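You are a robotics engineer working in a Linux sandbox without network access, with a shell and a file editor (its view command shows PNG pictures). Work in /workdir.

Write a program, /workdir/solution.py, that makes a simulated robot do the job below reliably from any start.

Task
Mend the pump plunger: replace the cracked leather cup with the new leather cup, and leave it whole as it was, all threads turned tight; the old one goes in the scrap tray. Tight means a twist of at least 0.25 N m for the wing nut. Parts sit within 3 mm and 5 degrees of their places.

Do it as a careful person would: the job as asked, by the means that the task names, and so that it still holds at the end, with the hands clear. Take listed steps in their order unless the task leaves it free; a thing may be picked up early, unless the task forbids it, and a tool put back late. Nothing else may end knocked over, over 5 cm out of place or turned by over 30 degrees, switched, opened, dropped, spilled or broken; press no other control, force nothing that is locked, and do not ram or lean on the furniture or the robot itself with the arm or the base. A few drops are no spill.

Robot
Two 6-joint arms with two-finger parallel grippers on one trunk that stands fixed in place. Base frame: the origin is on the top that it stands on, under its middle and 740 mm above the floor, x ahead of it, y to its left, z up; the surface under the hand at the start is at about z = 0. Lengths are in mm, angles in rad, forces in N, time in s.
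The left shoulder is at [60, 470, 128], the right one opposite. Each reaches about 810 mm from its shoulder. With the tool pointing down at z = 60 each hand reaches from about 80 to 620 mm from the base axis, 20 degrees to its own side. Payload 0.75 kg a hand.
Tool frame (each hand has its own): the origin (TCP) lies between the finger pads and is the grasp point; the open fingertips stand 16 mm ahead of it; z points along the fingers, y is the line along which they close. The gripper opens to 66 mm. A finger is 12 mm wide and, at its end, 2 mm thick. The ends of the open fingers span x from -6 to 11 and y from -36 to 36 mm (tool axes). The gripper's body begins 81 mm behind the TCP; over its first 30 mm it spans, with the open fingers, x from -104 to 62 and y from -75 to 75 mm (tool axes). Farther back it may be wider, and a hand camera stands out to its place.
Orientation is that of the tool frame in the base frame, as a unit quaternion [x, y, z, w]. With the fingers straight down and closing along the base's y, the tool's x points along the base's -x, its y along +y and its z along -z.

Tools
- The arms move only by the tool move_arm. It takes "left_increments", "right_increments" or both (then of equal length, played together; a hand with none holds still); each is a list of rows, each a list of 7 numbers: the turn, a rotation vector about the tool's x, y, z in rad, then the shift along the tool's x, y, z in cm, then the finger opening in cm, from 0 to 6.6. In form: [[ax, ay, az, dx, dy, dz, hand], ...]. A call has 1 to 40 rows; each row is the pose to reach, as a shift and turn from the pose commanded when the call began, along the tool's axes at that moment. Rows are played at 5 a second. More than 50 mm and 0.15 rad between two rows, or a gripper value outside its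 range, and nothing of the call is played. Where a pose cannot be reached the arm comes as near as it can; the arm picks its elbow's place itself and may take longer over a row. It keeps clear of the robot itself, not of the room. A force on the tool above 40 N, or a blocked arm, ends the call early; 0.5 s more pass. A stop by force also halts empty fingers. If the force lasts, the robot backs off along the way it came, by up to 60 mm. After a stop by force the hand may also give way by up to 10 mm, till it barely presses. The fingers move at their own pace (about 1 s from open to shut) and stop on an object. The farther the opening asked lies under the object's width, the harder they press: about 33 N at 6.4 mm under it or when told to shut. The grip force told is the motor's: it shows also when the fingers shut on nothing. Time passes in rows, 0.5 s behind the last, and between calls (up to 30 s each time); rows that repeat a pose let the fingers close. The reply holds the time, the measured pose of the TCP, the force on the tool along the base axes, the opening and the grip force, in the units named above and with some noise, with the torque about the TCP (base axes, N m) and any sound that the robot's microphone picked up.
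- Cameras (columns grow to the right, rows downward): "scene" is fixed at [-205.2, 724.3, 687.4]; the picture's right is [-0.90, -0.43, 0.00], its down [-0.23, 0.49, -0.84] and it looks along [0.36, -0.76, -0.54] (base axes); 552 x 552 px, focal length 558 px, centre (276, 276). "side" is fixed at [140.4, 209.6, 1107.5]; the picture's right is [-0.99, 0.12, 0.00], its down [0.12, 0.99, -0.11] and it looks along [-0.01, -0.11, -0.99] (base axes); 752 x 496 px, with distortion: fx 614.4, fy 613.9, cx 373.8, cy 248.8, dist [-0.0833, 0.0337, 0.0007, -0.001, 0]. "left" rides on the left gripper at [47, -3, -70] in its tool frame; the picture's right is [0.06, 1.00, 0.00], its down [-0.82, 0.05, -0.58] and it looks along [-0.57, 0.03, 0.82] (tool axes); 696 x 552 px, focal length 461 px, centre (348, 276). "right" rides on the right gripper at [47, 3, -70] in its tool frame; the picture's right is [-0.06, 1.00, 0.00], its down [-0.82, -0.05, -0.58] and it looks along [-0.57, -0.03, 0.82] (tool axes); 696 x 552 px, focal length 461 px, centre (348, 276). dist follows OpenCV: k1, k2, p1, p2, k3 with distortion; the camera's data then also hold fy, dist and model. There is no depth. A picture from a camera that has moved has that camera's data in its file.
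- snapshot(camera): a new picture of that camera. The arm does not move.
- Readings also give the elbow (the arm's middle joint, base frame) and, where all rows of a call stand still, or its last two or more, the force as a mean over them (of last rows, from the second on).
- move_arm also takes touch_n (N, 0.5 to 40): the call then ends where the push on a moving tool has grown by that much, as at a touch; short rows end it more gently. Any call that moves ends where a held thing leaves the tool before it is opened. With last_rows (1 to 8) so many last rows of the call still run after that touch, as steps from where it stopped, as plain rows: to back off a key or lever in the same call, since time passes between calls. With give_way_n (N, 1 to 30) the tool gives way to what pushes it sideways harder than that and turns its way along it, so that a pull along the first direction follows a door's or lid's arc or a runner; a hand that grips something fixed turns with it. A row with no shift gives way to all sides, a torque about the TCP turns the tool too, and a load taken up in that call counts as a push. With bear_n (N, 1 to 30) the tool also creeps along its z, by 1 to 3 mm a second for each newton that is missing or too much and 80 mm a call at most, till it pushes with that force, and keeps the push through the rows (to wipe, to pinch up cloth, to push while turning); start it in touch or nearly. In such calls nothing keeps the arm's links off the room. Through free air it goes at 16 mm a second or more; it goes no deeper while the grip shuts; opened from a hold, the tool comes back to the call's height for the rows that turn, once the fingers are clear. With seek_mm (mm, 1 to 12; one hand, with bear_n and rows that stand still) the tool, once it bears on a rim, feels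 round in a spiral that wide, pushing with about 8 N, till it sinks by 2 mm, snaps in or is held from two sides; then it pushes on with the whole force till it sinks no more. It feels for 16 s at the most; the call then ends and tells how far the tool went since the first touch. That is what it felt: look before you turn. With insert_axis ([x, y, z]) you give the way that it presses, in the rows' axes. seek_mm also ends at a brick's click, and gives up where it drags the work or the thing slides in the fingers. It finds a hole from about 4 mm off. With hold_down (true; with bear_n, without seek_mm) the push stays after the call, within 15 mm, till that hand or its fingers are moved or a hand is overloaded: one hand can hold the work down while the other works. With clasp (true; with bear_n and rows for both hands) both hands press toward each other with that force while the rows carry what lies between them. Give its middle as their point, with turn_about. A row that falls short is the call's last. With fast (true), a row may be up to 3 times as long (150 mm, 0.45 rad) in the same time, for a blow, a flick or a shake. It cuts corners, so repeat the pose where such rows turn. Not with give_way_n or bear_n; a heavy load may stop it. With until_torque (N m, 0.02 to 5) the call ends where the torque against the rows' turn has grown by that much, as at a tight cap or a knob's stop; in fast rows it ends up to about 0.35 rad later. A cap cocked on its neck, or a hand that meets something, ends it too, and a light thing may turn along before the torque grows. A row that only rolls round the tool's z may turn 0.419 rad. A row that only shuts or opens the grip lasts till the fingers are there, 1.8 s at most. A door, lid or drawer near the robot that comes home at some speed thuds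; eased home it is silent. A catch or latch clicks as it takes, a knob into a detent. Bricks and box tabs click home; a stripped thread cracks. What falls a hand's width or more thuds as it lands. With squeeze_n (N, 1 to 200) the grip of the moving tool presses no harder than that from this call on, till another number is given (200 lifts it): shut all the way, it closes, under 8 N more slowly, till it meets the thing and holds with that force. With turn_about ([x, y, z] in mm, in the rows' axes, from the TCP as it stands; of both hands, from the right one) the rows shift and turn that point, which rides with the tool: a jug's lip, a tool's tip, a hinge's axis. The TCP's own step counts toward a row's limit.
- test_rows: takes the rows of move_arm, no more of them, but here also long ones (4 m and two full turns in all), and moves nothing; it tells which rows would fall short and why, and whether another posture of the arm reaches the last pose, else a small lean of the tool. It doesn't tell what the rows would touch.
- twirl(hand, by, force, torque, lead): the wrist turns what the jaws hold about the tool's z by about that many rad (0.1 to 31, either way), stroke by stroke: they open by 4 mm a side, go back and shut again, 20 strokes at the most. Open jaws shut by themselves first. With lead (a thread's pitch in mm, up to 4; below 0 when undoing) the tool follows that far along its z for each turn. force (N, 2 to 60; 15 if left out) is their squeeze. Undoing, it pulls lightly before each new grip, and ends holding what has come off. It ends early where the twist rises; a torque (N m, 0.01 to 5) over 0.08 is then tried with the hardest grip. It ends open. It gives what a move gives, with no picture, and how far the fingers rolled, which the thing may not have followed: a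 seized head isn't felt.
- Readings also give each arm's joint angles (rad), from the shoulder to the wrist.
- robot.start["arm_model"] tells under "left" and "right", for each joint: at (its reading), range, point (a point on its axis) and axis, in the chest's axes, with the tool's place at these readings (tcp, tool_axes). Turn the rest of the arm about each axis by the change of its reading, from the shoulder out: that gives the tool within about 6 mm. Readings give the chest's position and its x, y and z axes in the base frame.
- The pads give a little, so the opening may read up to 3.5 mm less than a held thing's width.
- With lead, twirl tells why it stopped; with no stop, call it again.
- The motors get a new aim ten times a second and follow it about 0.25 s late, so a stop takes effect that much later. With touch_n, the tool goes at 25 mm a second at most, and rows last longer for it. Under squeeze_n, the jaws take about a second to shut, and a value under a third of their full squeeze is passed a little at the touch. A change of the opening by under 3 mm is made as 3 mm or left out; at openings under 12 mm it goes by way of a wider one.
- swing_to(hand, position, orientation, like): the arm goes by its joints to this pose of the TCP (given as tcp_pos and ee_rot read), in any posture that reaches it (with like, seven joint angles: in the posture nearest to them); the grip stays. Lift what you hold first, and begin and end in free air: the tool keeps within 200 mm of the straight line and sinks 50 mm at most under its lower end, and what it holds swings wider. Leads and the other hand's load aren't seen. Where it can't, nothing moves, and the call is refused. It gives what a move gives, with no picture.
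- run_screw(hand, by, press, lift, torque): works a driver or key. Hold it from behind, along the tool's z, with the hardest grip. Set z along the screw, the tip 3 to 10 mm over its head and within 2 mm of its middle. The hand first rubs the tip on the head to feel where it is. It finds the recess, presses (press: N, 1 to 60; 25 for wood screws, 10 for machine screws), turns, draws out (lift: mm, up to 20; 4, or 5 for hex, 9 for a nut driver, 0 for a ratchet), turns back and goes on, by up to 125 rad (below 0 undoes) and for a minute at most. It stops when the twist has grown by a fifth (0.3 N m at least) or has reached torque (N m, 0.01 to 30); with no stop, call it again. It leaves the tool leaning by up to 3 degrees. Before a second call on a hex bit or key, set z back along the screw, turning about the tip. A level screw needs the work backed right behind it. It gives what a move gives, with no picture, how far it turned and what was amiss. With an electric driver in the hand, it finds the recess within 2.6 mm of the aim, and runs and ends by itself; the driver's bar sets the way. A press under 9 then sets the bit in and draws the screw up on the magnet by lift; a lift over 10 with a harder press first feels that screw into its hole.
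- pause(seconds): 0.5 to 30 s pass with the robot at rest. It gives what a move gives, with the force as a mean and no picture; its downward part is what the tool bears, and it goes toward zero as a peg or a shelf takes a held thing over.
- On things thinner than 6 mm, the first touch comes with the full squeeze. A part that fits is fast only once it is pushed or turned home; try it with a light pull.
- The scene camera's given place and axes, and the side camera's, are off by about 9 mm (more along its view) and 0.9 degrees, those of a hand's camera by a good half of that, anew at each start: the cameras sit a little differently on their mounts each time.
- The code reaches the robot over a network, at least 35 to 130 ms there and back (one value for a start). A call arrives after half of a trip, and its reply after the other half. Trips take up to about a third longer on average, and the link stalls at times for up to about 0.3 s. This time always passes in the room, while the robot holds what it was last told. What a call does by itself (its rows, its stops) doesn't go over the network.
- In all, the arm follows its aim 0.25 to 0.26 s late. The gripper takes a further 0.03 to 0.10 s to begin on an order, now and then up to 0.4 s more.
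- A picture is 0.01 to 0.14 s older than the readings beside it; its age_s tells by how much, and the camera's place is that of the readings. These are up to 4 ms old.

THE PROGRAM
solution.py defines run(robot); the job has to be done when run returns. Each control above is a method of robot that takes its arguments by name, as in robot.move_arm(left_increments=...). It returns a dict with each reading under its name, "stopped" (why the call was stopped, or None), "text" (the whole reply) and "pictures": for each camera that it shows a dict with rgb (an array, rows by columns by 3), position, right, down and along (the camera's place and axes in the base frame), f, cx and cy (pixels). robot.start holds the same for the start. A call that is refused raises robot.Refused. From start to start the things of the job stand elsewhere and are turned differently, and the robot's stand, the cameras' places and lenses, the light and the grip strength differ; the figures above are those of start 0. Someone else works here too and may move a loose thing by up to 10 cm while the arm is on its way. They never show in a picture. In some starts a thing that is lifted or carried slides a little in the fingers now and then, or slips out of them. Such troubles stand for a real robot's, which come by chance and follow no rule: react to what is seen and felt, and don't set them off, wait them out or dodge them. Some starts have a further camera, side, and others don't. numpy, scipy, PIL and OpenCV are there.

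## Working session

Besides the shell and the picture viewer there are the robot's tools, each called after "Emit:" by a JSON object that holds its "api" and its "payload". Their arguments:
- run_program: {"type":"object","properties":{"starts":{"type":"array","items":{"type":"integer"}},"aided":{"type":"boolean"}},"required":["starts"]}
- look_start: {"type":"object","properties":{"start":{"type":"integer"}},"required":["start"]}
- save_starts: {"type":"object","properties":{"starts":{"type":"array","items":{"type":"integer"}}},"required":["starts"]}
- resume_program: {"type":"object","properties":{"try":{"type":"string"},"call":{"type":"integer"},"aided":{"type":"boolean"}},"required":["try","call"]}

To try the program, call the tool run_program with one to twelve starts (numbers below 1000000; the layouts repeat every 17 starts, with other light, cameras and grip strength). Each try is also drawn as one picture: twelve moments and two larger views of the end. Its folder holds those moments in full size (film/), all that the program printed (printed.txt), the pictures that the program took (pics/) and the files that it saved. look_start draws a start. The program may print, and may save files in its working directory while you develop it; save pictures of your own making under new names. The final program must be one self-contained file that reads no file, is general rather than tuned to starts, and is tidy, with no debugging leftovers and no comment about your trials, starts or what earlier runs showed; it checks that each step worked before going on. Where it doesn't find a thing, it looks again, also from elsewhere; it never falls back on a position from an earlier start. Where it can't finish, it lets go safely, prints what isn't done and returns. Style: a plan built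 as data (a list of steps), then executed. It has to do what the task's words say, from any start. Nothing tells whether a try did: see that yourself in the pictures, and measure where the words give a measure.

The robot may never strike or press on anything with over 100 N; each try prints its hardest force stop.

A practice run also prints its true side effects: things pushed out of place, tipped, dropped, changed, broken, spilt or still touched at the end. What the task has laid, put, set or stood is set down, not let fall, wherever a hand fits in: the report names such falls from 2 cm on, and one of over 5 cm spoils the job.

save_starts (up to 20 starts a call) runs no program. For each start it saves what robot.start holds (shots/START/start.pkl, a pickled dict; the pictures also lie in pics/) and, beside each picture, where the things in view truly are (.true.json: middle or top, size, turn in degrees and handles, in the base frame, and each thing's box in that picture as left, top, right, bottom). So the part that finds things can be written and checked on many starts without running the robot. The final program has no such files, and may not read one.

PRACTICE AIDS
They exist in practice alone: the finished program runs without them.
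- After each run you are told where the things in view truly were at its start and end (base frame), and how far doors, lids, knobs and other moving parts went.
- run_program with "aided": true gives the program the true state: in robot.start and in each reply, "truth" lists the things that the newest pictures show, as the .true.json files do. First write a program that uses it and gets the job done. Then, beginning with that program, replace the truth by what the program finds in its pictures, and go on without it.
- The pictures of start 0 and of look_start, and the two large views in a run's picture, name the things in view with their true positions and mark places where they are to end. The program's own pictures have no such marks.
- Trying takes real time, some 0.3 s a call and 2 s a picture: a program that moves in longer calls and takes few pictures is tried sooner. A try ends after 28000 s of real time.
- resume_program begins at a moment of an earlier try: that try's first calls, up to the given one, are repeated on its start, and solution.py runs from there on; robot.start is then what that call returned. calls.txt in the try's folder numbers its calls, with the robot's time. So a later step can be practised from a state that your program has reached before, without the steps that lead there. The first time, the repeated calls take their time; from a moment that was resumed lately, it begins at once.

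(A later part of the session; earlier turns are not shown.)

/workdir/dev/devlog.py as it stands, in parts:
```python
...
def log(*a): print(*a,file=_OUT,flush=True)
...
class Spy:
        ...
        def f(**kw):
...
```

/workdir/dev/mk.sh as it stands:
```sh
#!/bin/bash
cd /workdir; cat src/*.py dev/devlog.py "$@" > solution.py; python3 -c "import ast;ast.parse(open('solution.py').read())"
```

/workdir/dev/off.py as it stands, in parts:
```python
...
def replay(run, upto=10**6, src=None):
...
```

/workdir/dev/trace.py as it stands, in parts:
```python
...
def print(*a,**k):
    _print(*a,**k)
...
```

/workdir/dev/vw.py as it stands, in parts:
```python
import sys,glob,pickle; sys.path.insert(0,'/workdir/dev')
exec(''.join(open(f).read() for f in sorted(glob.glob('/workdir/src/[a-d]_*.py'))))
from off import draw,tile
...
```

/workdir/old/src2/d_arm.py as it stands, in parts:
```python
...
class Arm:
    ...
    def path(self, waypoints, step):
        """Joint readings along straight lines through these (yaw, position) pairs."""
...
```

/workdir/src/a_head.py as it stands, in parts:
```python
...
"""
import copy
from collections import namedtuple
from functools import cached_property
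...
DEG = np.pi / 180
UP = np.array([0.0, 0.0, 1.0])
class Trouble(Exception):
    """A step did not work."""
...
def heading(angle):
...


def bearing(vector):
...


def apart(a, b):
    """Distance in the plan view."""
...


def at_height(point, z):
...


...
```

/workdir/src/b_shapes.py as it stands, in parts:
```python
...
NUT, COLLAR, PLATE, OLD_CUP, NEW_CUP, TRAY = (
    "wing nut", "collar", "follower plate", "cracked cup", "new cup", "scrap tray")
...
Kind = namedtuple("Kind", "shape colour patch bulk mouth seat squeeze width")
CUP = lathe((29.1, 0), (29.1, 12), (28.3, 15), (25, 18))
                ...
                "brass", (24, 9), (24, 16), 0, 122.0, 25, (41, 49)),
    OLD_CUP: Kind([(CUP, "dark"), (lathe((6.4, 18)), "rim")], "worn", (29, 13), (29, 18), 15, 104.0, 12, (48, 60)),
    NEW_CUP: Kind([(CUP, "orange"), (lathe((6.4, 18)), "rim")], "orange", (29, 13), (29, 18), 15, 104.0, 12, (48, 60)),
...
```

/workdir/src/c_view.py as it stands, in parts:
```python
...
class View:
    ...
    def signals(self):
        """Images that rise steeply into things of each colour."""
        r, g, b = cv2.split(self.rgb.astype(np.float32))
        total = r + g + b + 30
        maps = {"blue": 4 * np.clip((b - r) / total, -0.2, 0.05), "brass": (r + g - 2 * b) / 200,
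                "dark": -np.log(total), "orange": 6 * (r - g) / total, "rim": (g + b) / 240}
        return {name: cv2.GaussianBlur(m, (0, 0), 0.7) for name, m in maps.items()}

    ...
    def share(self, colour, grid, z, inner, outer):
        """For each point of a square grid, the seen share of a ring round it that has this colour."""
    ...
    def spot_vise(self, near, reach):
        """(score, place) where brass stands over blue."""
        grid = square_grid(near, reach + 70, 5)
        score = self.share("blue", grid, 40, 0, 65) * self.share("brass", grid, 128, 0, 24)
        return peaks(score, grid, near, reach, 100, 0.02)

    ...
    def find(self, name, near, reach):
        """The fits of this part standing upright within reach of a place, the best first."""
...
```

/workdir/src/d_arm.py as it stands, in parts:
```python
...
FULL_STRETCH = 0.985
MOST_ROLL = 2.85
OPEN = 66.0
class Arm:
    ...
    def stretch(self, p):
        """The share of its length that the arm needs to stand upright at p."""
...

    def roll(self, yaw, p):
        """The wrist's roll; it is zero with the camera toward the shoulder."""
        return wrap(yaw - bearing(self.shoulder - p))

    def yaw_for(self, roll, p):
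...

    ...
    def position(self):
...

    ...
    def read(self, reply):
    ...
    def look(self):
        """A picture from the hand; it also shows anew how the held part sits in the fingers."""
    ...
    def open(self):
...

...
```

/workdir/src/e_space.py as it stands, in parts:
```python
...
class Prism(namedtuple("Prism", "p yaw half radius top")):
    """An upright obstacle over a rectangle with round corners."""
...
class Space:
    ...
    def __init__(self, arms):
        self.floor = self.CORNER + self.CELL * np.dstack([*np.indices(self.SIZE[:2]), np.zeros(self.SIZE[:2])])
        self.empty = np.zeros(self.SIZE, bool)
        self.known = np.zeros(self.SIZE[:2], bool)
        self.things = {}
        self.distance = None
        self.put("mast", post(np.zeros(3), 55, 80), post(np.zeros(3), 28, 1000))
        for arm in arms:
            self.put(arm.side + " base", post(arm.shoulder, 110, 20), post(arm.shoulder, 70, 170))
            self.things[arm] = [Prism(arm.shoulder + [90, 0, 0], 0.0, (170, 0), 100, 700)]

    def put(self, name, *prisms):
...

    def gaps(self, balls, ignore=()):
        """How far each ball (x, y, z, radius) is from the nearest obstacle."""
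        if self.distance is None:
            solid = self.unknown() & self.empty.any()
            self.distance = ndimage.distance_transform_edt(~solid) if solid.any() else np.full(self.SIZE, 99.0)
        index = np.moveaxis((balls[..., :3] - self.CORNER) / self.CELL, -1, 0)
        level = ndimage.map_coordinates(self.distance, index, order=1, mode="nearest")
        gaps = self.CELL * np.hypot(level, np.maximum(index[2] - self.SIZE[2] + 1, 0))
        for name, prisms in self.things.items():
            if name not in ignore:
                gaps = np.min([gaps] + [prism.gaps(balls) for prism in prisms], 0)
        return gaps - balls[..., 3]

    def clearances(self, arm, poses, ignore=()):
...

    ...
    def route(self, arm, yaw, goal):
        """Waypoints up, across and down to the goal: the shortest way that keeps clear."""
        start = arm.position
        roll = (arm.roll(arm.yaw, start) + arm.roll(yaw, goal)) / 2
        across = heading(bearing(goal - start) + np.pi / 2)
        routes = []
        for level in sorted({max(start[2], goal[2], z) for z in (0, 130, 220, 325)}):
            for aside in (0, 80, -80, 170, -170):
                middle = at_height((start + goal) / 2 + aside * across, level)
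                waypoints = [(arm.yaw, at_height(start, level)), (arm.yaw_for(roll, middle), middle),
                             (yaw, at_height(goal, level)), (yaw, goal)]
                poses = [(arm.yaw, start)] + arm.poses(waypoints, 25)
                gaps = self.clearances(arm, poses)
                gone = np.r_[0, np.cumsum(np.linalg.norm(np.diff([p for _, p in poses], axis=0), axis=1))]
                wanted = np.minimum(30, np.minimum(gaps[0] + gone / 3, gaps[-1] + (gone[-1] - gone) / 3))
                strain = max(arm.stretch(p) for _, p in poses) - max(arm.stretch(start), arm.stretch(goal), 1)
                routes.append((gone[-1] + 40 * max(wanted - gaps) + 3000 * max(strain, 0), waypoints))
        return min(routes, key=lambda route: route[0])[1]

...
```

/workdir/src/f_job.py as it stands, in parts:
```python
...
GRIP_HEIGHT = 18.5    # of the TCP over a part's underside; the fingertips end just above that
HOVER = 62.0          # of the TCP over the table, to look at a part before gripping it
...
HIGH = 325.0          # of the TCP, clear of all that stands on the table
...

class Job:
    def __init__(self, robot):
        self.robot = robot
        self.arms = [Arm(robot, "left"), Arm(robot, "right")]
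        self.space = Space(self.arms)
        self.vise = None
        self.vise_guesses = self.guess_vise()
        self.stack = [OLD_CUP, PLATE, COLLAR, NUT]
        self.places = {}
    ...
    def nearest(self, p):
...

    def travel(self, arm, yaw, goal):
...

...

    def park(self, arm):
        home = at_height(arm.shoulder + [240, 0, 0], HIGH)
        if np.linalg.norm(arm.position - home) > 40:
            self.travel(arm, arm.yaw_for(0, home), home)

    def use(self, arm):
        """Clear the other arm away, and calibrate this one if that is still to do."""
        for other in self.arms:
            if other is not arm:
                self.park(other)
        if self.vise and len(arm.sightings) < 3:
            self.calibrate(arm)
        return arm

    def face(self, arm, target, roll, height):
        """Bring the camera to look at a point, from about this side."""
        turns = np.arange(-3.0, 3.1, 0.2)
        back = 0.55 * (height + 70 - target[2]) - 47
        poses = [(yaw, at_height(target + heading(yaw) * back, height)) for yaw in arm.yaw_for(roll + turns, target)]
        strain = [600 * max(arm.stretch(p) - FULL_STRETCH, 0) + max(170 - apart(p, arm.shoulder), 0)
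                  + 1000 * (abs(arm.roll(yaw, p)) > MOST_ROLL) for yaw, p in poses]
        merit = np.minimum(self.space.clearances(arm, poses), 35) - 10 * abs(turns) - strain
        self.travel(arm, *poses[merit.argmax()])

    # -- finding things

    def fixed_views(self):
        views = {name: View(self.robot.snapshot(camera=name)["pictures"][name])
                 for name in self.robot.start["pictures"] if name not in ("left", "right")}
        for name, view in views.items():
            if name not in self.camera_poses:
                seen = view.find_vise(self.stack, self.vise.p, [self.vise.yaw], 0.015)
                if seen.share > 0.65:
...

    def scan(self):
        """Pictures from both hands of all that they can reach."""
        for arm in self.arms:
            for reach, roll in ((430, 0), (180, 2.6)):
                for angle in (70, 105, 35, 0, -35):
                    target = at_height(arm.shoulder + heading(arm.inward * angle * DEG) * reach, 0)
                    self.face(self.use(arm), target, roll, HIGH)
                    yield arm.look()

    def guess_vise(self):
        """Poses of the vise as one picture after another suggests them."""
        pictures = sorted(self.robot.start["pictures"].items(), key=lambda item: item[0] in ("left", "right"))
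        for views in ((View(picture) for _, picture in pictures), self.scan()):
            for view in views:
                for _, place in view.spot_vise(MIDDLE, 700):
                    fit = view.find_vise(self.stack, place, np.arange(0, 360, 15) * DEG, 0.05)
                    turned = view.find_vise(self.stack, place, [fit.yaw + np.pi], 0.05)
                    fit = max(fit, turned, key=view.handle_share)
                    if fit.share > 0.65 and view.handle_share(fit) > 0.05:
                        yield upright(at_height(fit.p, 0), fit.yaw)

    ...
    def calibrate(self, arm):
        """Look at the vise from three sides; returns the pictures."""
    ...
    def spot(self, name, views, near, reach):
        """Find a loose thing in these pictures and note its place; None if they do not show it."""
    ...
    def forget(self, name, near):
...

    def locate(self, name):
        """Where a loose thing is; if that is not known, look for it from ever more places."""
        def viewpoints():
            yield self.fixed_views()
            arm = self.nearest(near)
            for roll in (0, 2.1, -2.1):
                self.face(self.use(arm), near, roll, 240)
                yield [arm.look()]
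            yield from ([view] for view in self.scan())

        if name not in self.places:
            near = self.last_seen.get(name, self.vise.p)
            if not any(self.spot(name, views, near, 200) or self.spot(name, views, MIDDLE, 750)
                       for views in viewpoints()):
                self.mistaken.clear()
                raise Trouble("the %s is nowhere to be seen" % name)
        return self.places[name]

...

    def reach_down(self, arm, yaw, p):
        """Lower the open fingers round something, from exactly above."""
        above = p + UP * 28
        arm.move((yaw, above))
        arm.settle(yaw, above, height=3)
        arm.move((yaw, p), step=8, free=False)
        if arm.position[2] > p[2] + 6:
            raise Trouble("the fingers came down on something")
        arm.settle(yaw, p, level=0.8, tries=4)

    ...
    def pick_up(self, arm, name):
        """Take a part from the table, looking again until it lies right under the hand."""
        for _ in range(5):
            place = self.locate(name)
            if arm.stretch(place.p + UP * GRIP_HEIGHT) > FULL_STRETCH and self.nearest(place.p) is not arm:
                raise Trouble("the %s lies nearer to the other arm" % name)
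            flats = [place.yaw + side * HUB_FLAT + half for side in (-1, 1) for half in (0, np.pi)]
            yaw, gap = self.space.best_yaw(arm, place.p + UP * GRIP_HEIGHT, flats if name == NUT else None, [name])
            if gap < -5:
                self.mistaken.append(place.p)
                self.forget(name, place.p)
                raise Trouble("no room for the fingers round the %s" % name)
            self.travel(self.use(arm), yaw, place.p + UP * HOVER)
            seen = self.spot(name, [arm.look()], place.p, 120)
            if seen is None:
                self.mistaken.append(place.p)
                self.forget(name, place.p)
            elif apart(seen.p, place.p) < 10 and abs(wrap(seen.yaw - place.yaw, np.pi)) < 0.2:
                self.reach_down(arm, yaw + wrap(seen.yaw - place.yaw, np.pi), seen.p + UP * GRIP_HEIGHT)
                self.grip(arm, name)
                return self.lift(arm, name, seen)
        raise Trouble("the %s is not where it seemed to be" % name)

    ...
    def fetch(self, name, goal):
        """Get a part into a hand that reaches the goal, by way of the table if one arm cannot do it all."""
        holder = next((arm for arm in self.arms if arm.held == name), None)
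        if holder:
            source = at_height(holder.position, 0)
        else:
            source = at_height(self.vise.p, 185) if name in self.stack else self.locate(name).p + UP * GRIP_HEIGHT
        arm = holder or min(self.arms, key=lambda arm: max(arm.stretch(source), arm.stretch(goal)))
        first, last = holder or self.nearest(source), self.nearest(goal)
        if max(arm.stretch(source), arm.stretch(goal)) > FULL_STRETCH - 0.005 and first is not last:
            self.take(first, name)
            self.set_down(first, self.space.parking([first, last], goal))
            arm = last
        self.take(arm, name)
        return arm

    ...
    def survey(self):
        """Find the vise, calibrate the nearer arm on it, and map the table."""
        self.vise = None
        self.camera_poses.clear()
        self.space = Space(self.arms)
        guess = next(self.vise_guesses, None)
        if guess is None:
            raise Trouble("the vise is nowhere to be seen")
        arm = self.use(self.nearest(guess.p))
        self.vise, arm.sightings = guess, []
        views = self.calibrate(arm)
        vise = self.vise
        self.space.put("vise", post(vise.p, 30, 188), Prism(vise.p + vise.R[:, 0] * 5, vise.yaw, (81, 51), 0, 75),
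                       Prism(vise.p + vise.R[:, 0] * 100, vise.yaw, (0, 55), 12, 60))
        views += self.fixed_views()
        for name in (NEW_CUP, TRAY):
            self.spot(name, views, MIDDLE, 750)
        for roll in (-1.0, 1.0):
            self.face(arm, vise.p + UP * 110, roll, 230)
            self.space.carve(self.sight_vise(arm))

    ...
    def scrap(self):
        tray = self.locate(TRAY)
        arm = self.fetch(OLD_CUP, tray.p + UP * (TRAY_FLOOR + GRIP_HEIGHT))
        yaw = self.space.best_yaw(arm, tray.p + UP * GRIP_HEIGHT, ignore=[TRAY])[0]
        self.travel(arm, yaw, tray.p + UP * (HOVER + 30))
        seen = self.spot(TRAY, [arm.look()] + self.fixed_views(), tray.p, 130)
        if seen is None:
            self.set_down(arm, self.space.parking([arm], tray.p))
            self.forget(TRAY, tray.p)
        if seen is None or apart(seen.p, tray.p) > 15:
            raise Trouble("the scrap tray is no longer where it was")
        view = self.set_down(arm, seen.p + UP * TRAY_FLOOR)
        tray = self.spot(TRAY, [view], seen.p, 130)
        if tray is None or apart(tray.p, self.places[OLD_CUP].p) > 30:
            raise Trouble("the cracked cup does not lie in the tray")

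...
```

```bash
cd /workdir; python3 - <<'E'
def sub(f,a,b):
    s=open(f).read(); assert s.count(a)==1,(f,a,s.count(a)); open(f,'w').write(s.replace(a,b))
sub('src/a_head.py','import copy\n','')
sub('src/b_shapes.py','OLD_CUP: Kind([(CUP, "dark"),','OLD_CUP: Kind([(CUP, "worn"),')
sub('src/c_view.py','''                "dark": -np.log(total), "orange": 6 * (r - g) / total, "rim": (g + b) / 240}''',
'''                "dark": -np.log(total), "worn": np.log(b + 10) / 2 - np.log(r + 10),
                "orange": 6 * (r - g) / total, "rim": (g + b) / 240}''')
sub('src/e_space.py','''        self.things = {}
        self.distance = None
''','''        self.arms = arms
        self.things = {}
        self.distance = None
''')
sub('src/e_space.py','''            self.things[arm] = [Prism(arm.shoulder + [90, 0, 0], 0.0, (170, 0), 100, 700)]
''','''            outside = arm.shoulder - [0, arm.inward * 1130, 0]
            self.things["the unseen room on the " + arm.side] = [Prism(outside, 0.0, (2000, 0), 1000, 2000)]
''')
sub('src/e_space.py','''        for name, prisms in self.things.items():
            if name not in ignore:
                gaps = np.min([gaps] + [prism.gaps(balls) for prism in prisms], 0)
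        return gaps - balls[..., 3]
''','''        return np.min([gaps] + [prism.gaps(balls) for prism in self.prisms(ignore)], 0) - balls[..., 3]
''')
sub('src/e_space.py','''    def gaps(self, balls, ignore=()):''','''    def prisms(self, ignore):
        arms = [Prism((arm.shoulder + arm.position) / 2, bearing(arm.position - arm.shoulder),
                      (apart(arm.shoulder, arm.position) / 2, 0), 70, 700) for arm in self.arms if arm not in ignore]
        return arms + [prism for name, prisms in self.things.items() if name not in ignore for prism in prisms]

    def gaps(self, balls, ignore=()):''')
sub('src/e_space.py','''        for name, prisms in self.things.items():
            if name not in arms:
                room = np.min([room] + [prism.gaps(self.floor) for prism in prisms], 0)
''','''        room = np.min([room] + [prism.gaps(self.floor) for prism in self.prisms(arms)], 0)
''')
sub('src/e_space.py','''                strain = max(arm.stretch(p) for _, p in poses) - max(arm.stretch(start), arm.stretch(goal), 1)
                routes.append((gone[-1] + 40 * max(wanted - gaps) + 3000 * max(strain, 0), waypoints))
''','''                strain = max(arm.strain(p) for _, p in poses)
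                routes.append((gone[-1] + 40 * max(wanted - gaps) + 5 * strain, waypoints))
''')
sub('src/d_arm.py','''    def roll(self, yaw, p):''','''    def strain(self, p):
        """About how many mm a place lies beyond the ring in which the arm moves at ease."""
        return max(600 * (self.stretch(p) - FULL_STRETCH), 200 - apart(p, self.shoulder), 0)

    def roll(self, yaw, p):''')
s=open('src/f_job.py').read()
old=s[s.index("    def park(self, arm):"):s.index("    # -- finding things")]
new='''    def park(self, arm):
        if abs(arm.position[1]) < 285 or arm.position[2] < HIGH - 15:
            home = at_height(arm.shoulder + heading(arm.inward * 45 * DEG) * 240, HIGH)
            self.travel(arm, arm.yaw_for(0, home), home)

    def make_way(self, arm):
        for other in self.arms:
            if other is not arm:
                self.park(other)
        return arm

    def use(self, arm):
        """Clear the other arm away, and calibrate this one if that is still to do."""
        self.make_way(arm)
        if len(arm.sightings) < 3:
            self.calibrate(arm)
        return arm

    def face(self, arm, target, roll, height):
        """Bring the camera to look at a point, steeply and from about this side if there is room."""
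        poses, costs = [], []
        for slope in (0.55, 0.8, 1.05):
            for aside in np.arange(-3.0, 3.1, 0.2):
                yaw = arm.yaw_for(roll + aside, target)
                p = at_height(target + heading(yaw) * (slope * (height + 70 - target[2]) - 47), height)
                poses.append((yaw, p))
                costs.append(10 * abs(aside) + 60 * slope + arm.strain(p) + 1000 * (abs(arm.roll(yaw, p)) > MOST_ROLL))
        self.travel(arm, *poses[np.argmax(3 * np.minimum(self.space.clearances(arm, poses), 30) - costs)])

'''
s=s.replace(old,new)
old=s[s.index("    def scan(self):"):s.index("    def guess_vise(self):")]
new='''    def scan(self):
        """Pictures all round from each hand, high over the table."""
        for reach in (400, 260):
            for arm in self.arms:
                p = at_height(arm.shoulder + heading(arm.inward * 60 * DEG) * reach, HIGH + 15)
                for roll in (0, 1.3, 2.6, -1.3, -2.6):
                    self.travel(self.make_way(arm), arm.yaw_for(roll, p), p)
                    yield arm.look()

'''
s=s.replace(old,new)
open('src/f_job.py','w').write(s)
sub('src/f_job.py','self.face(self.use(arm), near, roll, 240)','self.face(self.make_way(arm), near, roll, 240)')
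sub('src/f_job.py','arm = self.use(self.nearest(guess.p))','arm = self.make_way(self.nearest(guess.p))')
sub('src/f_job.py','''        tray = self.locate(TRAY)
        arm = self.fetch(OLD_CUP''','''        tray = self.locate(TRAY)
        if OLD_CUP not in self.stack and not self.holder(OLD_CUP) and apart(self.locate(OLD_CUP).p, tray.p) < 25:
            return
        arm = self.fetch(OLD_CUP''')
sub('src/f_job.py','''        holder = next((arm for arm in self.arms if arm.held == name), None)
''','''        holder = self.holder(name)
''')
sub('src/f_job.py','''    def reach_down(self, arm, yaw, p):''','''    def holder(self, name):
        return next((arm for arm in self.arms if arm.held == name), None)

    def reach_down(self, arm, yaw, p):''')
E
cat > /tmp/t1.py <<'E'
import sys; sys.path.insert(0,'/workdir/dev')
from off import *
ns,views,arms=replay('016_start3',170)
src=''.join(open('/workdir/src/'+f).read() for f in ['a_head.py','b_shapes.py','c_view.py'])
n2={}; exec(src,n2)
import numpy as np
np.set_printoptions(precision=1,suppress=True)
for i in (145,152,156,160,170):
    v=views[i]; v.__class__=n2['View']; v.__dict__.pop('signals',None)
    g=n2['square_grid']((276,296),100,5)
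    sc=v.share('worn',g,17,0,29); gr=v.share('ground',g,4,42,56)
    print(i,'worn',sc.max().round(2),'ground there',gr.flat[sc.argmax()].round(2),[(f.p,round(f.share,2)) for f in v.find(n2['OLD_CUP'],np.array([276,296,4.]),200)])
E
ls runs/016_start3; python3 /tmp/t1.py
```

```text
calls.txt
film
film.png
out.txt
pics
printed.txt
rec.pkl
solution.py
Trying to put the cracked cup in the scrap tray: the cracked cup does not stand where it was set down.
Trying to put the cracked cup in the scrap tray: no room for the fingers round the cracked cup.
145 worn 0.96 ground there 1.0 [(array([276.2, 294.6,   3.7]), np.float64(0.98))]
152 worn 0.99 ground there 0.66 [(array([274.1, 295.4,   2.2]), np.float64(0.99))]
156 worn 0.0 ground there 0.0 []
160 worn 0.0 ground there 0.0 []
170 worn 0.97 ground there 1.0 [(array([275.6, 296.2,   4.7]), np.float64(1.0))]
```

```bash
cd /workdir; python3 - <<'E'
def sub(f,a,b):
    s=open(f).read(); assert s.count(a)==1,(f,a,s.count(a)); open(f,'w').write(s.replace(a,b))
f='src/f_job.py'
sub(f,'''not self.holder(OLD_CUP) and apart(self.locate(OLD_CUP).p, tray.p) < 25:''','''not self.holder(OLD_CUP) and lies_in(tray, self.locate(OLD_CUP)):''')
sub(f,'''        if tray is None or apart(tray.p, self.places[OLD_CUP].p) > 30:''','''        if tray is None or not lies_in(tray, self.places[OLD_CUP]):''')
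sub(f,'''class Job:''','''def lies_in(tray, cup):
    return np.all(abs((cup.p - tray.p) @ tray.R)[:2] < (42, 28))


class Job:''')
sub(f,'''            if gap < -5:
                self.mistaken.append(place.p)
                self.forget(name, place.p)
                raise Trouble("no room for the fingers round the %s" % name)
            self.travel(self.use(arm), yaw, place.p + UP * HOVER)
            seen = self.spot(name, [arm.look()], place.p, 120)
            if seen is None:''','''            seen = None
            if gap > -5:
                self.travel(arm, yaw, place.p + UP * HOVER)
                seen = self.spot(name, [arm.look()], place.p, 120)
            if seen is None:''')
sub(f,'''            place = self.locate(name)
            if arm.stretch(place.p + UP * GRIP_HEIGHT) > FULL_STRETCH and self.nearest(place.p) is not arm:
                raise Trouble("the %s lies nearer to the other arm" % name)
''','''            place = self.locate(name)
            if arm.stretch(place.p + UP * GRIP_HEIGHT) > FULL_STRETCH and self.nearest(place.p) is not arm:
                raise Trouble("the %s lies nearer to the other arm" % name)
            self.make_way(arm)
''')
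sub(f,'''        for arm in self.arms:
            if not arm.held and arm.grip < OPEN:''','''        self.mistaken.clear()
        for arm in self.arms:
            if not arm.held and arm.grip < OPEN:''')
sub(f,'''                self.mistaken.clear()
                raise Trouble("the %s is nowhere''','''                raise Trouble("the %s is nowhere''')
E
cat > dev/sub.py <<'E'
def sub(f,a,b):
    f='/workdir/src/'+f; s=open(f).read(); assert s.count(a)==1,(f,a,s.count(a)); open(f,'w').write(s.replace(a,b))
def between(f,a,b,new):
    f='/workdir/src/'+f; s=open(f).read(); i=s.index(a); j=s.index(b,i); open(f,'w').write(s[:i]+new+s[j:])
E
dev/mk.sh dev/trace.py
```

```text
(no output)
```

Emit:
{"api": "run_program", "payload": {"starts": [3,4], "aided": true}}

```text
start 3: the program ran to its end; ended at 557 s after 350 calls; force stops 0; side effects: none; picture: runs/017_start3/film.png
truly, at the start (base frame, mm): new leather cup middle [144.0, 72.0, 9.0], turned 70.0 degrees; follower plate middle [170.0, 184.0, 130.0], turned -135.0 degrees; spacer collar middle [170.0, 184.0, 144.0], turned -135.0 degrees; wing nut middle [170.0, 184.0, 163.0], turned -135.0 degrees; cracked leather cup middle [170.0, 184.0, 113.0], turned -135.0 degrees; scrap top [268.0, 295.0, 4.0], turned -136.0 degrees; scrap tray middle [268.0, 295.0, 14.0], turned -136.0 degrees; pump grease tin middle [537.0, 240.0, 35.0], turned -115.0 degrees; pipe paste tin middle [424.0, 71.0, 25.0], turned -115.0 degrees; leaflet middle [201.0, -118.0, 133.0], turned -140.0 degrees
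truly, at the end (base frame, mm): new leather cup middle [171.0, 184.0, 113.0], turned 138.0 degrees; follower plate middle [170.0, 184.0, 130.0], turned -146.0 degrees; spacer collar middle [170.0, 183.0, 144.0], turned -1.0 degrees; wing nut middle [170.0, 184.0, 163.0], turned 22.0 degrees; cracked leather cup middle [270.0, 294.0, 13.0], turned -107.0 degrees; scrap top [269.0, 297.0, 4.0], turned -136.0 degrees; scrap tray middle [269.0, 297.0, 14.0], turned -136.0 degrees; pipe paste tin middle [424.0, 71.0, 25.0], turned -115.0 degrees; pump grease tin middle [537.0, 240.0, 35.0], turned -115.0 degrees; leaflet middle [201.0, -118.0, 133.0], turned -140.0 degrees
Trying to unscrew the wing nut: the wing nut left the fingers.
Trying to lay the follower plate aside: the follower plate left the fingers.
Trying to start the wing nut on its thread: the wing nut has not taken the thread.
Trying to start the wing nut on its thread: the wing nut left the fingers.
The wing nut is tightened with 0.46 N m.
The plunger is mended.

start 4: the program ran to its end; ended at 1130 s after 529 calls; force stops 0; side effects: none; picture: runs/017_start4/film.png
truly, at the start (base frame, mm): new leather cup middle [95.0, 64.0, 9.0], turned -125.0 degrees; follower plate middle [184.0, -28.0, 130.0], turned 135.0 degrees; spacer collar middle [184.0, -28.0, 144.0], turned 135.0 degrees; wing nut middle [184.0, -28.0, 163.0], turned 135.0 degrees; cracked leather cup middle [184.0, -28.0, 113.0], turned 135.0 degrees; scrap top [343.0, -11.0, 4.0], turned 104.0 degrees; scrap tray middle [343.0, -11.0, 14.0], turned 104.0 degrees; pipe paste tin middle [71.0, -283.0, 25.0], turned 155.0 degrees; pump grease tin middle [240.0, -396.0, 35.0], turned 155.0 degrees
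truly, at the end (base frame, mm): new leather cup middle [95.0, 64.0, 9.0], turned -125.0 degrees; follower plate middle [357.0, -170.0, 8.0], turned 113.0 degrees; spacer collar middle [167.0, -228.0, 6.0], turned 121.0 degrees; wing nut middle [246.0, -152.0, 13.0], turned -157.0 degrees; cracked leather cup middle [342.0, -13.0, 13.0], turned 105.0 degrees; scrap top [343.0, -11.0, 4.0], turned 104.0 degrees; pump grease tin middle [240.0, -396.0, 35.0], turned 155.0 degrees; pipe paste tin middle [71.0, -283.0, 25.0], turned 155.0 degrees; scrap tray middle [343.0, -11.0, 14.0], turned 104.0 degrees
Trying to unscrew the wing nut: the wing nut left the fingers.
Trying to fit the new cup: the new cup is nowhere to be seen.
Trying to fit the new cup: the new cup is nowhere to be seen.
Trying to fit the new cup: the new cup is nowhere to be seen.
Trying to fit the new cup: the new cup is nowhere to be seen.
Trying to fit the new cup: the new cup is nowhere to be seen.
Trying to fit the new cup: the new cup is nowhere to be seen.
Trying to fit the new cup: the new cup is nowhere to be seen.
Not done: fit the new cup; fit the follower plate; fit the collar; start the wing nut on its thread; run the wing nut down; tighten the wing nut; draw the hands back.
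```

```bash
cd /workdir; grep -v "spin\|regrip\| grip \|park \|route\|  cal" runs/017_start3/out.txt | cut -c1-235 | sed -n 12,140p
```

```text
#12-14 sight_nut [L] -> Fit([177.15 183.25 149.68] yaw 45 tilt 0.0 sh 0.95) rod+[ -5.3   7.7 212.2] roll 0.51 F[0. 0. 4.] Mz 0.02 op 65.9  TRUE [170.0, 184.0] z150.0 yaw -135.0 tilt 0
#15-20 reach_down [L, 0.39, [177.16 183.48 169.68]] -> None rod+[ -0.5  -0.2 168.9] roll -1.56 F[ 0.  0. -2.] Mz -0.02 op 65.9 
#14-20 reach_for_hub [L, Fit([177.15 183.25 149.68] yaw 45 tilt 0.0 sh 0.95), 1] -> 0.39 rod+[ -0.5  -0.2 168.9] roll -1.56 F[ 0.  0. -2.] Mz -0.02 op 65.9 
#65-67 thread_holds [L] -> True rod+[ -0.8  -0.5 178.8] roll 1.58 F[-1.  2.  4.] Mz -0.03 op 21.3 
#73-74 thread_holds [L] -> False rod+[  0.    0.1 183.8] roll 1.57 F[  1.  -1. -12.] Mz -0.02 op 20.0 
#75 move_arm t=135.3 stopped in row 4 (left hand): the held thing left the tool; the commanded pose is now the measured one
#74-75 lift [L, wing nut, Fit([177.2  183.57 163.81] yaw 45 tilt 0.0 sh 0.00)] TROUBLE the wing nut left the fingers
PRINT Trying to unscrew the wing nut: the wing nut left the fingers.
#76-78 shows_on_rod [L, wing nut] -> True rod+[ -3.5   8.9 211.3] roll -0.00 F[ 0. -0.  4.] Mz 0.00 op 65.9 
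#75-79 recover [] -> None  
#79-81 sight_nut [L] -> Fit([177.22 183.56 160.64] yaw 44 tilt 0.0 sh 0.92) rod+[ -4.2   9.9 212.6] roll 0.00 F[ 1. -2. -1.] Mz -0.04 op 65.9  TRUE [170.0, 184.0] z160.0 yaw -137.0 tilt 0
#82-86 reach_down [L, 0.37, [177.16 183.48 180.64]] -> None rod+[  0.4  -0.1 181.7] roll -1.59 F[-0. -1.  3.] Mz 0.02 op 65.9 
#81-86 reach_for_hub [L, Fit([177.22 183.56 160.64] yaw 44 tilt 0.0 sh 0.92), 1] -> 0.37 rod+[  0.4  -0.1 181.7] roll -1.59 F[-0. -1.  3.] Mz 0.02 op 65.9 
#88-89 thread_holds [L] -> False rod+[ -0.7   0.7 186.6] roll 1.55 F[ 0. -0. -4.] Mz -0.03 op 21.3 
#89-90 lift [L, wing nut, Fit([176.46 184.2  166.56] yaw 44 tilt 0.0 sh 0.00)] -> None rod+[ -1.4   0.9 211. ] roll 1.55 F[ 0.  0. -5.] Mz 0.03 op 21.3 Fit([ 0.02 -0.   20.  ] yaw 157 tilt 0.4 sh 1.00)
=== #90 lay the wing nut aside t=157.9
#90-90 parking [[L], [177.16 183.48   0.  ]] -> [ 40. 130.   0.]  
#93-93 sight_hold [view] -> None [ 40.1 130.1  62.9] roll -1.05 F[-0. -1.  2.] Mz 0.01 op 21.3 Fit([-0.67  0.03 19.15] yaw 158 tilt 0.2 sh 0.99) TRUE [32.0, 131.0] z43.0 yaw -131.0 tilt 0
#98-98 spot [wing nut, [view], [ 40. 130.   0.], 30] -> Fit([ 40.67 131.42   0.57] yaw 49 tilt 0.0 sh 0.92)   TRUE [34.0, 132.0] z0.0 yaw -131.0 tilt 0
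#90-98 set_down [L, [ 40. 130.   0.]] -> view [ 41.2 132.   60.3] roll -1.04 F[-1. -1. -4.] Mz 0.07 op 65.9 
=== #98 lay the collar aside t=174.9
#100-107 reach_down [L, 1.96, [177.16 183.48 156.5 ]] -> None rod+[ -0.5   0.1 156.2] roll -0.00 F[ 1. -6.  2.] Mz -0.06 op 65.9 
#108-109 lift [L, collar, Fit([177.16 183.48 138.  ] yaw 0 tilt 0.0 sh 0.00)] -> None rod+[ -0.3   0.7 210.2] roll 0.00 F[ 1. -0. -4.] Mz 0.00 op 23.2 Fit([-0.56  0.   18.13] yaw -0 tilt 0.4 sh 1.00)
#109-109 parking [[L], [177.16 183.48   0.  ]] -> [ 20. 240.   0.]  
#111-111 sight_hold [view] -> None [ 20.9 239.5  61.7] roll 0.26 F[ 0. -1.  2.] Mz -0.02 op 23.2 Fit([ 0.35  0.03 20.15] yaw 0 tilt 6.0 sh 0.91) TRUE [14.0, 241.0] z39.0 yaw -152.0 tilt 6
#116-116 spot [collar, [view], [ 20. 240.   0.], 30] -> Fit([ 20.99 240.26   0.76] yaw -0 tilt 0.0 sh 0.94)   TRUE [14.0, 242.0] z0.0 yaw -152.0 tilt 0
#109-116 set_down [L, [ 20. 240.   0.]] -> view [ 32.2 244.7  61.9] roll 0.22 F[-0.  0. -5.] Mz -0.04 op 65.8 
=== #116 lay the follower plate aside t=202.1
#118-121 reach_down [L, 1.96, [177.16 183.48 140.5 ]] -> None rod+[ -0.3  -0.6 139.6] roll 0.00 F[ 1. -1.  3.] Mz -0.04 op 65.8 
#123 move_arm t=213.4 stopped in row 6 (left hand): the held thing left the tool; the commanded pose is now the measured one
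#122-123 lift [L, follower plate, Fit([177.16 183.48 122.  ] yaw 0 tilt 0.0 sh 0.00)] TROUBLE the follower plate left the fingers
PRINT Trying to lay the follower plate aside: the follower plate left the fingers.
#125-127 shows_on_rod [L, follower plate] -> True rod+[ -3.8   8.4 213.5] roll -0.00 F[ 1. -1.  2.] Mz -0.01 op 65.6 
#123-127 recover [] -> None  
#129-132 reach_down [L, 1.96, [177.16 183.48 140.5 ]] -> None rod+[  0.2  -0.6 140.2] roll 0.00 F[ 2. -6.  2.] Mz -0.04 op 65.6 
#133-134 lift [L, follower plate, Fit([177.16 183.48 122.  ] yaw 0 tilt 0.0 sh 0.00)] -> None rod+[ -0.3   0.6 208.7] roll 0.00 F[ 2. -1. -6.] Mz -0.04 op 43.8 Fit([ 0.37  0.   17.59] yaw -0 tilt 0.2 sh 1.00)
#134-134 parking [[L], [177.16 183.48   0.  ]] -> [370. 190.   0.]  
#136-136 sight_hold [view] -> None [368.5 192.2  60.1] roll 0.26 F[ 1. -1.  0.] Mz -0.03 op 43.8 Fit([ 1.03  0.07 20.77] yaw -0 tilt 2.1 sh 0.91) TRUE [360.0, 192.0] z38.0 yaw -94.0 tilt 3
#141-141 spot [follower plate, [view], [370. 190.   0.], 30] -> Fit([366.14 186.54  -0.33] yaw -0 tilt 0.0 sh 0.94)   TRUE [359.0, 186.0] z0.0 yaw -94.0 tilt 0
#134-141 set_down [L, [370. 190.   0.]] -> view [365.3 183.7  57.7] roll 0.27 F[-0. -0. -5.] Mz -0.01 op 65.9 
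=== #141 put the cracked cup in the scrap tray t=239.1
#143-150 reach_down [L, 1.96, [177.16 183.48 122.5 ]] -> None rod+[ -0.2  -0.5 122.7] roll 0.00 F[ 1. -3.  2.] Mz 0.03 op 65.9 
#151-152 lift [L, cracked cup, Fit([177.16 183.48 104.  ] yaw 0 tilt 0.0 sh 0.00)] -> None rod+[ -1.4   0.2 213.5] roll -0.00 F[ 0. -0. -4.] Mz 0.01 op 56.6 Fit([-0.47  0.   17.05] yaw -0 tilt 0.1 sh 1.00)
#154-154 sight_hold [view] -> None [273.3 292.5  92.9] roll 0.01 F[ 0. -0.  2.] Mz -0.03 op 56.6 Fit([-0.89  0.16 16.61] yaw 0 tilt 1.0 sh 0.97) TRUE [267.0, 292.0] z76.0 yaw -107.0 tilt 1
#156-156 spot [scrap tray, [view, view, view], [274. 294.   0.], 130] -> Fit([276. 296.   0.] yaw 45 tilt 0.0 sh 0.92)   TRUE [268.0, 295.0] z0.0 yaw -136.0 tilt 0
#158-158 sight_hold [view] -> None [275.1 295.5  67.1] roll -0.00 F[ 1. -1.  2.] Mz 0.02 op 56.6 Fit([-0.86  0.19 16.47] yaw 0 tilt 0.7 sh 0.90) TRUE [268.0, 295.0] z50.0 yaw -106.0 tilt 0
#163-163 spot [cracked cup, [view], [276. 296.   4.], 30] -> Fit([277.15 294.59   3.91] yaw 0 tilt 0.0 sh 0.95)   TRUE [270.0, 294.0] z4.0 yaw -107.0 tilt 0
#156-163 set_down [L, [276. 296.   4.]] -> view [272.4 292.9  61.1] roll 0.02 F[ 1.  0. -5.] Mz 0.02 op 65.4 
#163-163 spot [scrap tray, [view], [276. 296.   0.], 130] -> Fit([282. 298.   0.] yaw 45 tilt 0.0 sh 0.42)   TRUE [269.0, 297.0] z0.0 yaw -136.0 tilt 0
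=== #163 fit the new cup t=268.7
#165-165 spot [new cup, [view], [152.48  71.82   0.06], 120] -> Fit([151.32  70.55   0.2 ] yaw -0 tilt 0.0 sh 0.87)   TRUE [144.0, 72.0] z0.0 yaw 70.0 tilt 0
#165-174 reach_down [L, 0.75, [151.32  70.55  18.7 ]] -> None [151.6  70.7  18.3] roll -1.04 F[ 0. -1.  2.] Mz -0.02 op 65.4 
#175-176 lift [L, new cup, Fit([151.32  70.55   0.2 ] yaw -0 tilt 0.0 sh 0.87)] -> None [150.8  69.5  62.6] roll -1.04 F[ 1. -3. -3.] Mz -0.02 op 53.6 Fit([-0.38 -0.   17.23] yaw -0 tilt 0.2 sh 1.00)
#178-178 sight_hold [view] -> None rod+[  8.6 -21.3 213.1] roll -0.01 F[ 3. -5.  2.] Mz -0.04 op 53.6 Fit([-0.53  0.05 17.74] yaw 0 tilt 1.6 sh 0.87) TRUE [178.0, 163.0] z195.0 yaw 139.0 tilt 1
#176-186 put_on_stud [L, 0.00, 10] -> None rod+[ -0.5  -0.1 156.6] roll 0.00 F[1. 0. 3.] Mz 0.00 op 53.6 
#189-191 shows_on_rod [L, new cup] -> True rod+[ -3.8   9.2 210.7] roll 0.00 F[ 1. -1.  2.] Mz -0.02 op 65.9 
=== #191 fit the follower plate t=309.0
#193-193 spot [follower plate, [view], [366.14 186.54  -0.33], 120] -> Fit([365.85 186.45  -1.29] yaw -0 tilt 0.0 sh 0.94)   TRUE [359.0, 186.0] z0.0 yaw -94.0 tilt 0
#193-197 reach_down [L, 2.92, [365.85 186.45  17.21]] -> None [365.4 186.2  16.1] roll 0.53 F[ 2. -2. -2.] Mz 0.06 op 65.9 
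#198-199 lift [L, follower plate, Fit([365.85 186.45  -1.29] yaw -0 tilt 0.0 sh 0.94)] -> None [363.4 188.8  54.6] roll 0.53 F[ 0. -1. -5.] Mz -0.03 op 46.2 Fit([-0.99 -0.   16.14] yaw -0 tilt 0.1 sh 1.00)
#201-201 sight_hold [view] -> None rod+[  8.8 -22.5 211.9] roll 0.00 F[ 0. -0.  1.] Mz 0.02 op 45.6 Fit([-2.82 -0.38 15.9 ] yaw 0 tilt 1.0 sh 0.82) TRUE [179.0, 159.0] z196.0 yaw -146.0 tilt 1
#199-210 put_on_stud [L, 0.00, 10] -> None rod+[ -0.4   2.3 169.4] roll -0.00 F[ 1. -1.  1.] Mz -0.06 op 45.4 
#213-215 shows_on_rod [L, follower plate] -> True rod+[ -4.8   8.5 212.4] roll -0.00 F[ 1. -2.  3.] Mz -0.02 op 65.4 
=== #215 fit the collar t=344.0
#217-217 spot [collar, [view], [ 20.99 240.26   0.76], 120] -> Fit([ 53.19 240.55   0.7 ] yaw -0 tilt 0.0 sh 0.94)   TRUE [68.0, 242.0] z0.0 yaw -153.0 tilt 0
#219-219 spot [collar, [view], [ 53.19 240.55   0.7 ], 120] -> Fit([ 75.2  240.77   0.63] yaw 0 tilt 0.0 sh 0.93)   TRUE [68.0, 242.0] z0.0 yaw -153.0 tilt 0
#221-221 spot [collar, [view], [ 75.2  240.77   0.63], 120] -> Fit([ 75.31 240.95   1.23] yaw -0 tilt 0.0 sh 0.92)   TRUE [68.0, 242.0] z0.0 yaw -153.0 tilt 0
#221-225 reach_down [L, -0.46, [ 75.31 240.95  19.73]] -> None [ 74.8 241.3  18.6] roll -2.09 F[-1.  2.  1.] Mz -0.07 op 65.4 
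#226-227 lift [L, collar, Fit([ 75.31 240.95   1.23] yaw -0 tilt 0.0 sh 0.92)] -> None [ 75.4 240.9  63. ] roll -2.09 F[ 1.  0. -5.] Mz 0.01 op 24.6 Fit([ 0.61  0.   17.39] yaw -0 tilt 0.2 sh 1.00)
#229-229 sight_hold [view] -> None rod+[  6.5 -22.8 213.1] roll -0.00 F[ 0. -0.  2.] Mz -0.04 op 24.6 Fit([ 0.64  0.01 17.73] yaw -0 tilt 0.6 sh 0.86) TRUE [176.0, 161.0] z195.0 yaw -15.0 tilt 0
#227-236 put_on_stud [L, 0.00, 10] -> None rod+[ -0.5   0.1 172.3] roll 0.00 F[ 0. -0.  3.] Mz 0.02 op 24.6 
#239-241 shows_on_rod [L, collar] -> True rod+[ -4.    8.4 213.7] roll 0.00 F[ 2. -5.  1.] Mz 0.02 op 65.9 
=== #241 start the wing nut on its thread t=385.4
#243-243 spot [wing nut, [view], [ 40.67 131.42   0.57], 120] -> Fit([ 40.39 130.46   0.65] yaw 49 tilt 0.0 sh 0.87)   TRUE [34.0, 132.0] z0.0 yaw -131.0 tilt 0
#243-246 reach_down [L, 0.46, [ 40.39 130.46  19.15]] -> None [ 41.1 130.2  18.2] roll -1.05 F[-0. -5. -2.] Mz -0.05 op 65.9 
#247-248 lift [L, wing nut, Fit([ 40.39 130.46   0.65] yaw 49 tilt 0.0 sh 0.87)] -> None [ 41.7 130.8  59.7] roll -1.05 F[-0. -0. -5.] Mz 0.01 op 21.3 Fit([-0.69 -0.   16.92] yaw -22 tilt 0.2 sh 1.00)
#251-251 sight_hold [view] -> None rod+[ 21.7   7.6 207. ] roll 1.50 F[ 1. -3.  2.] Mz -0.02 op 21.3 Fit([-1.26  0.15 17.48] yaw -23 tilt 1.1 sh 0.89) TRUE [192.0, 192.0] z190.0 yaw 45.0 tilt 0
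#248-258 put_on_stud [L, 1.57, 3.50] -> None rod+[ -1.1  -0.2 178.6] roll 1.58 F[ 1.  1. 13.] Mz -0.03 op 21.3 
#259-260 thread_holds [L] -> False rod+[  0.6   0.1 182.9] roll -1.55 F[  0.  -2. -12.] Mz -0.03 op 19.8 
PRINT Trying to start the wing nut on its thread: the wing nut has not taken the thread.
#261 move_arm t=424.3 stopped in row 4 (left hand): the held thing left the tool; the commanded pose is now the measured one
#260-261 recover [] TROUBLE the wing nut left the fingers
PRINT Trying to start the wing nut on its thread: the wing nut left the fingers.
#262-264 shows_on_rod [L, wing nut] -> True rod+[ -4.3   9.1 213.3] roll -0.01 F[-0. -0.  2.] Mz -0.04 op 65.9 
#261-264 recover [] -> None  
=== #264 run the wing nut down t=429.5
#264-266 sight_nut [L] -> Fit([177.01 183.37 159.61] yaw 39 tilt 0.0 sh 0.92) rod+[ -3.2   9.6 210. ] roll -0.01 F[ 2. -4.  3.] Mz 0.01 op 65.9  TRUE [170.0, 184.0] z160.0 yaw -141.0 tilt 0
#267-271 reach_down [L, 4.22, [177.16 183.48 179.61]] -> None rod+[  0.3  -0.4 179.2] roll 2.26 F[-1.  0.  2.] Mz 0.00 op 65.9 
#266-271 reach_for_hub [L, Fit([177.01 183.37 159.61] yaw 39 tilt 0.0 sh 0.92), -1] -> 4.22 rod+[  0.3  -0.4 179.2] roll 2.26 F[-1.  0.  2.] Mz 0.00 op 65.9 
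#318 move_arm t=524.0 stopped in row 21 (left hand): the torque grew by the amount asked; the commanded pose is now the measured one
#320-322 sight_nut [L] -> Fit([176.74 183.54 150.56] yaw 49 tilt 0.0 sh 0.95) rod+[  1.8   9.3 211.9] roll -0.48 F[ 1. -4.  3.] Mz 0.02 op 65.9  TRUE [170.0, 184.0] z150.0 yaw 49.0 tilt 0
=== #322 tighten the wing nut t=528.3
#322-324 sight_nut [L] -> Fit([176.63 183.6  150.63] yaw 49 tilt 0.0 sh 0.98) rod+[  1.3  10.2 214.3] roll -0.50 F[ 3. -5.  2.] Mz -0.01 op 65.9  TRUE [170.0, 184.0] z150.0 yaw 49.0 tilt 0
#328-331 reach_down [L, 2.42, [177.16 183.48 176.  ]] -> None rod+[  0.1  -0.8 176.9] roll 0.47 F[-0. -2.  3.] Mz -0.01 op 65.9 
PRINT The wing nut is tightened with 0.46 N m.
=== #349 draw the hands back t=553.6
PRINT The plunger is mended.
```

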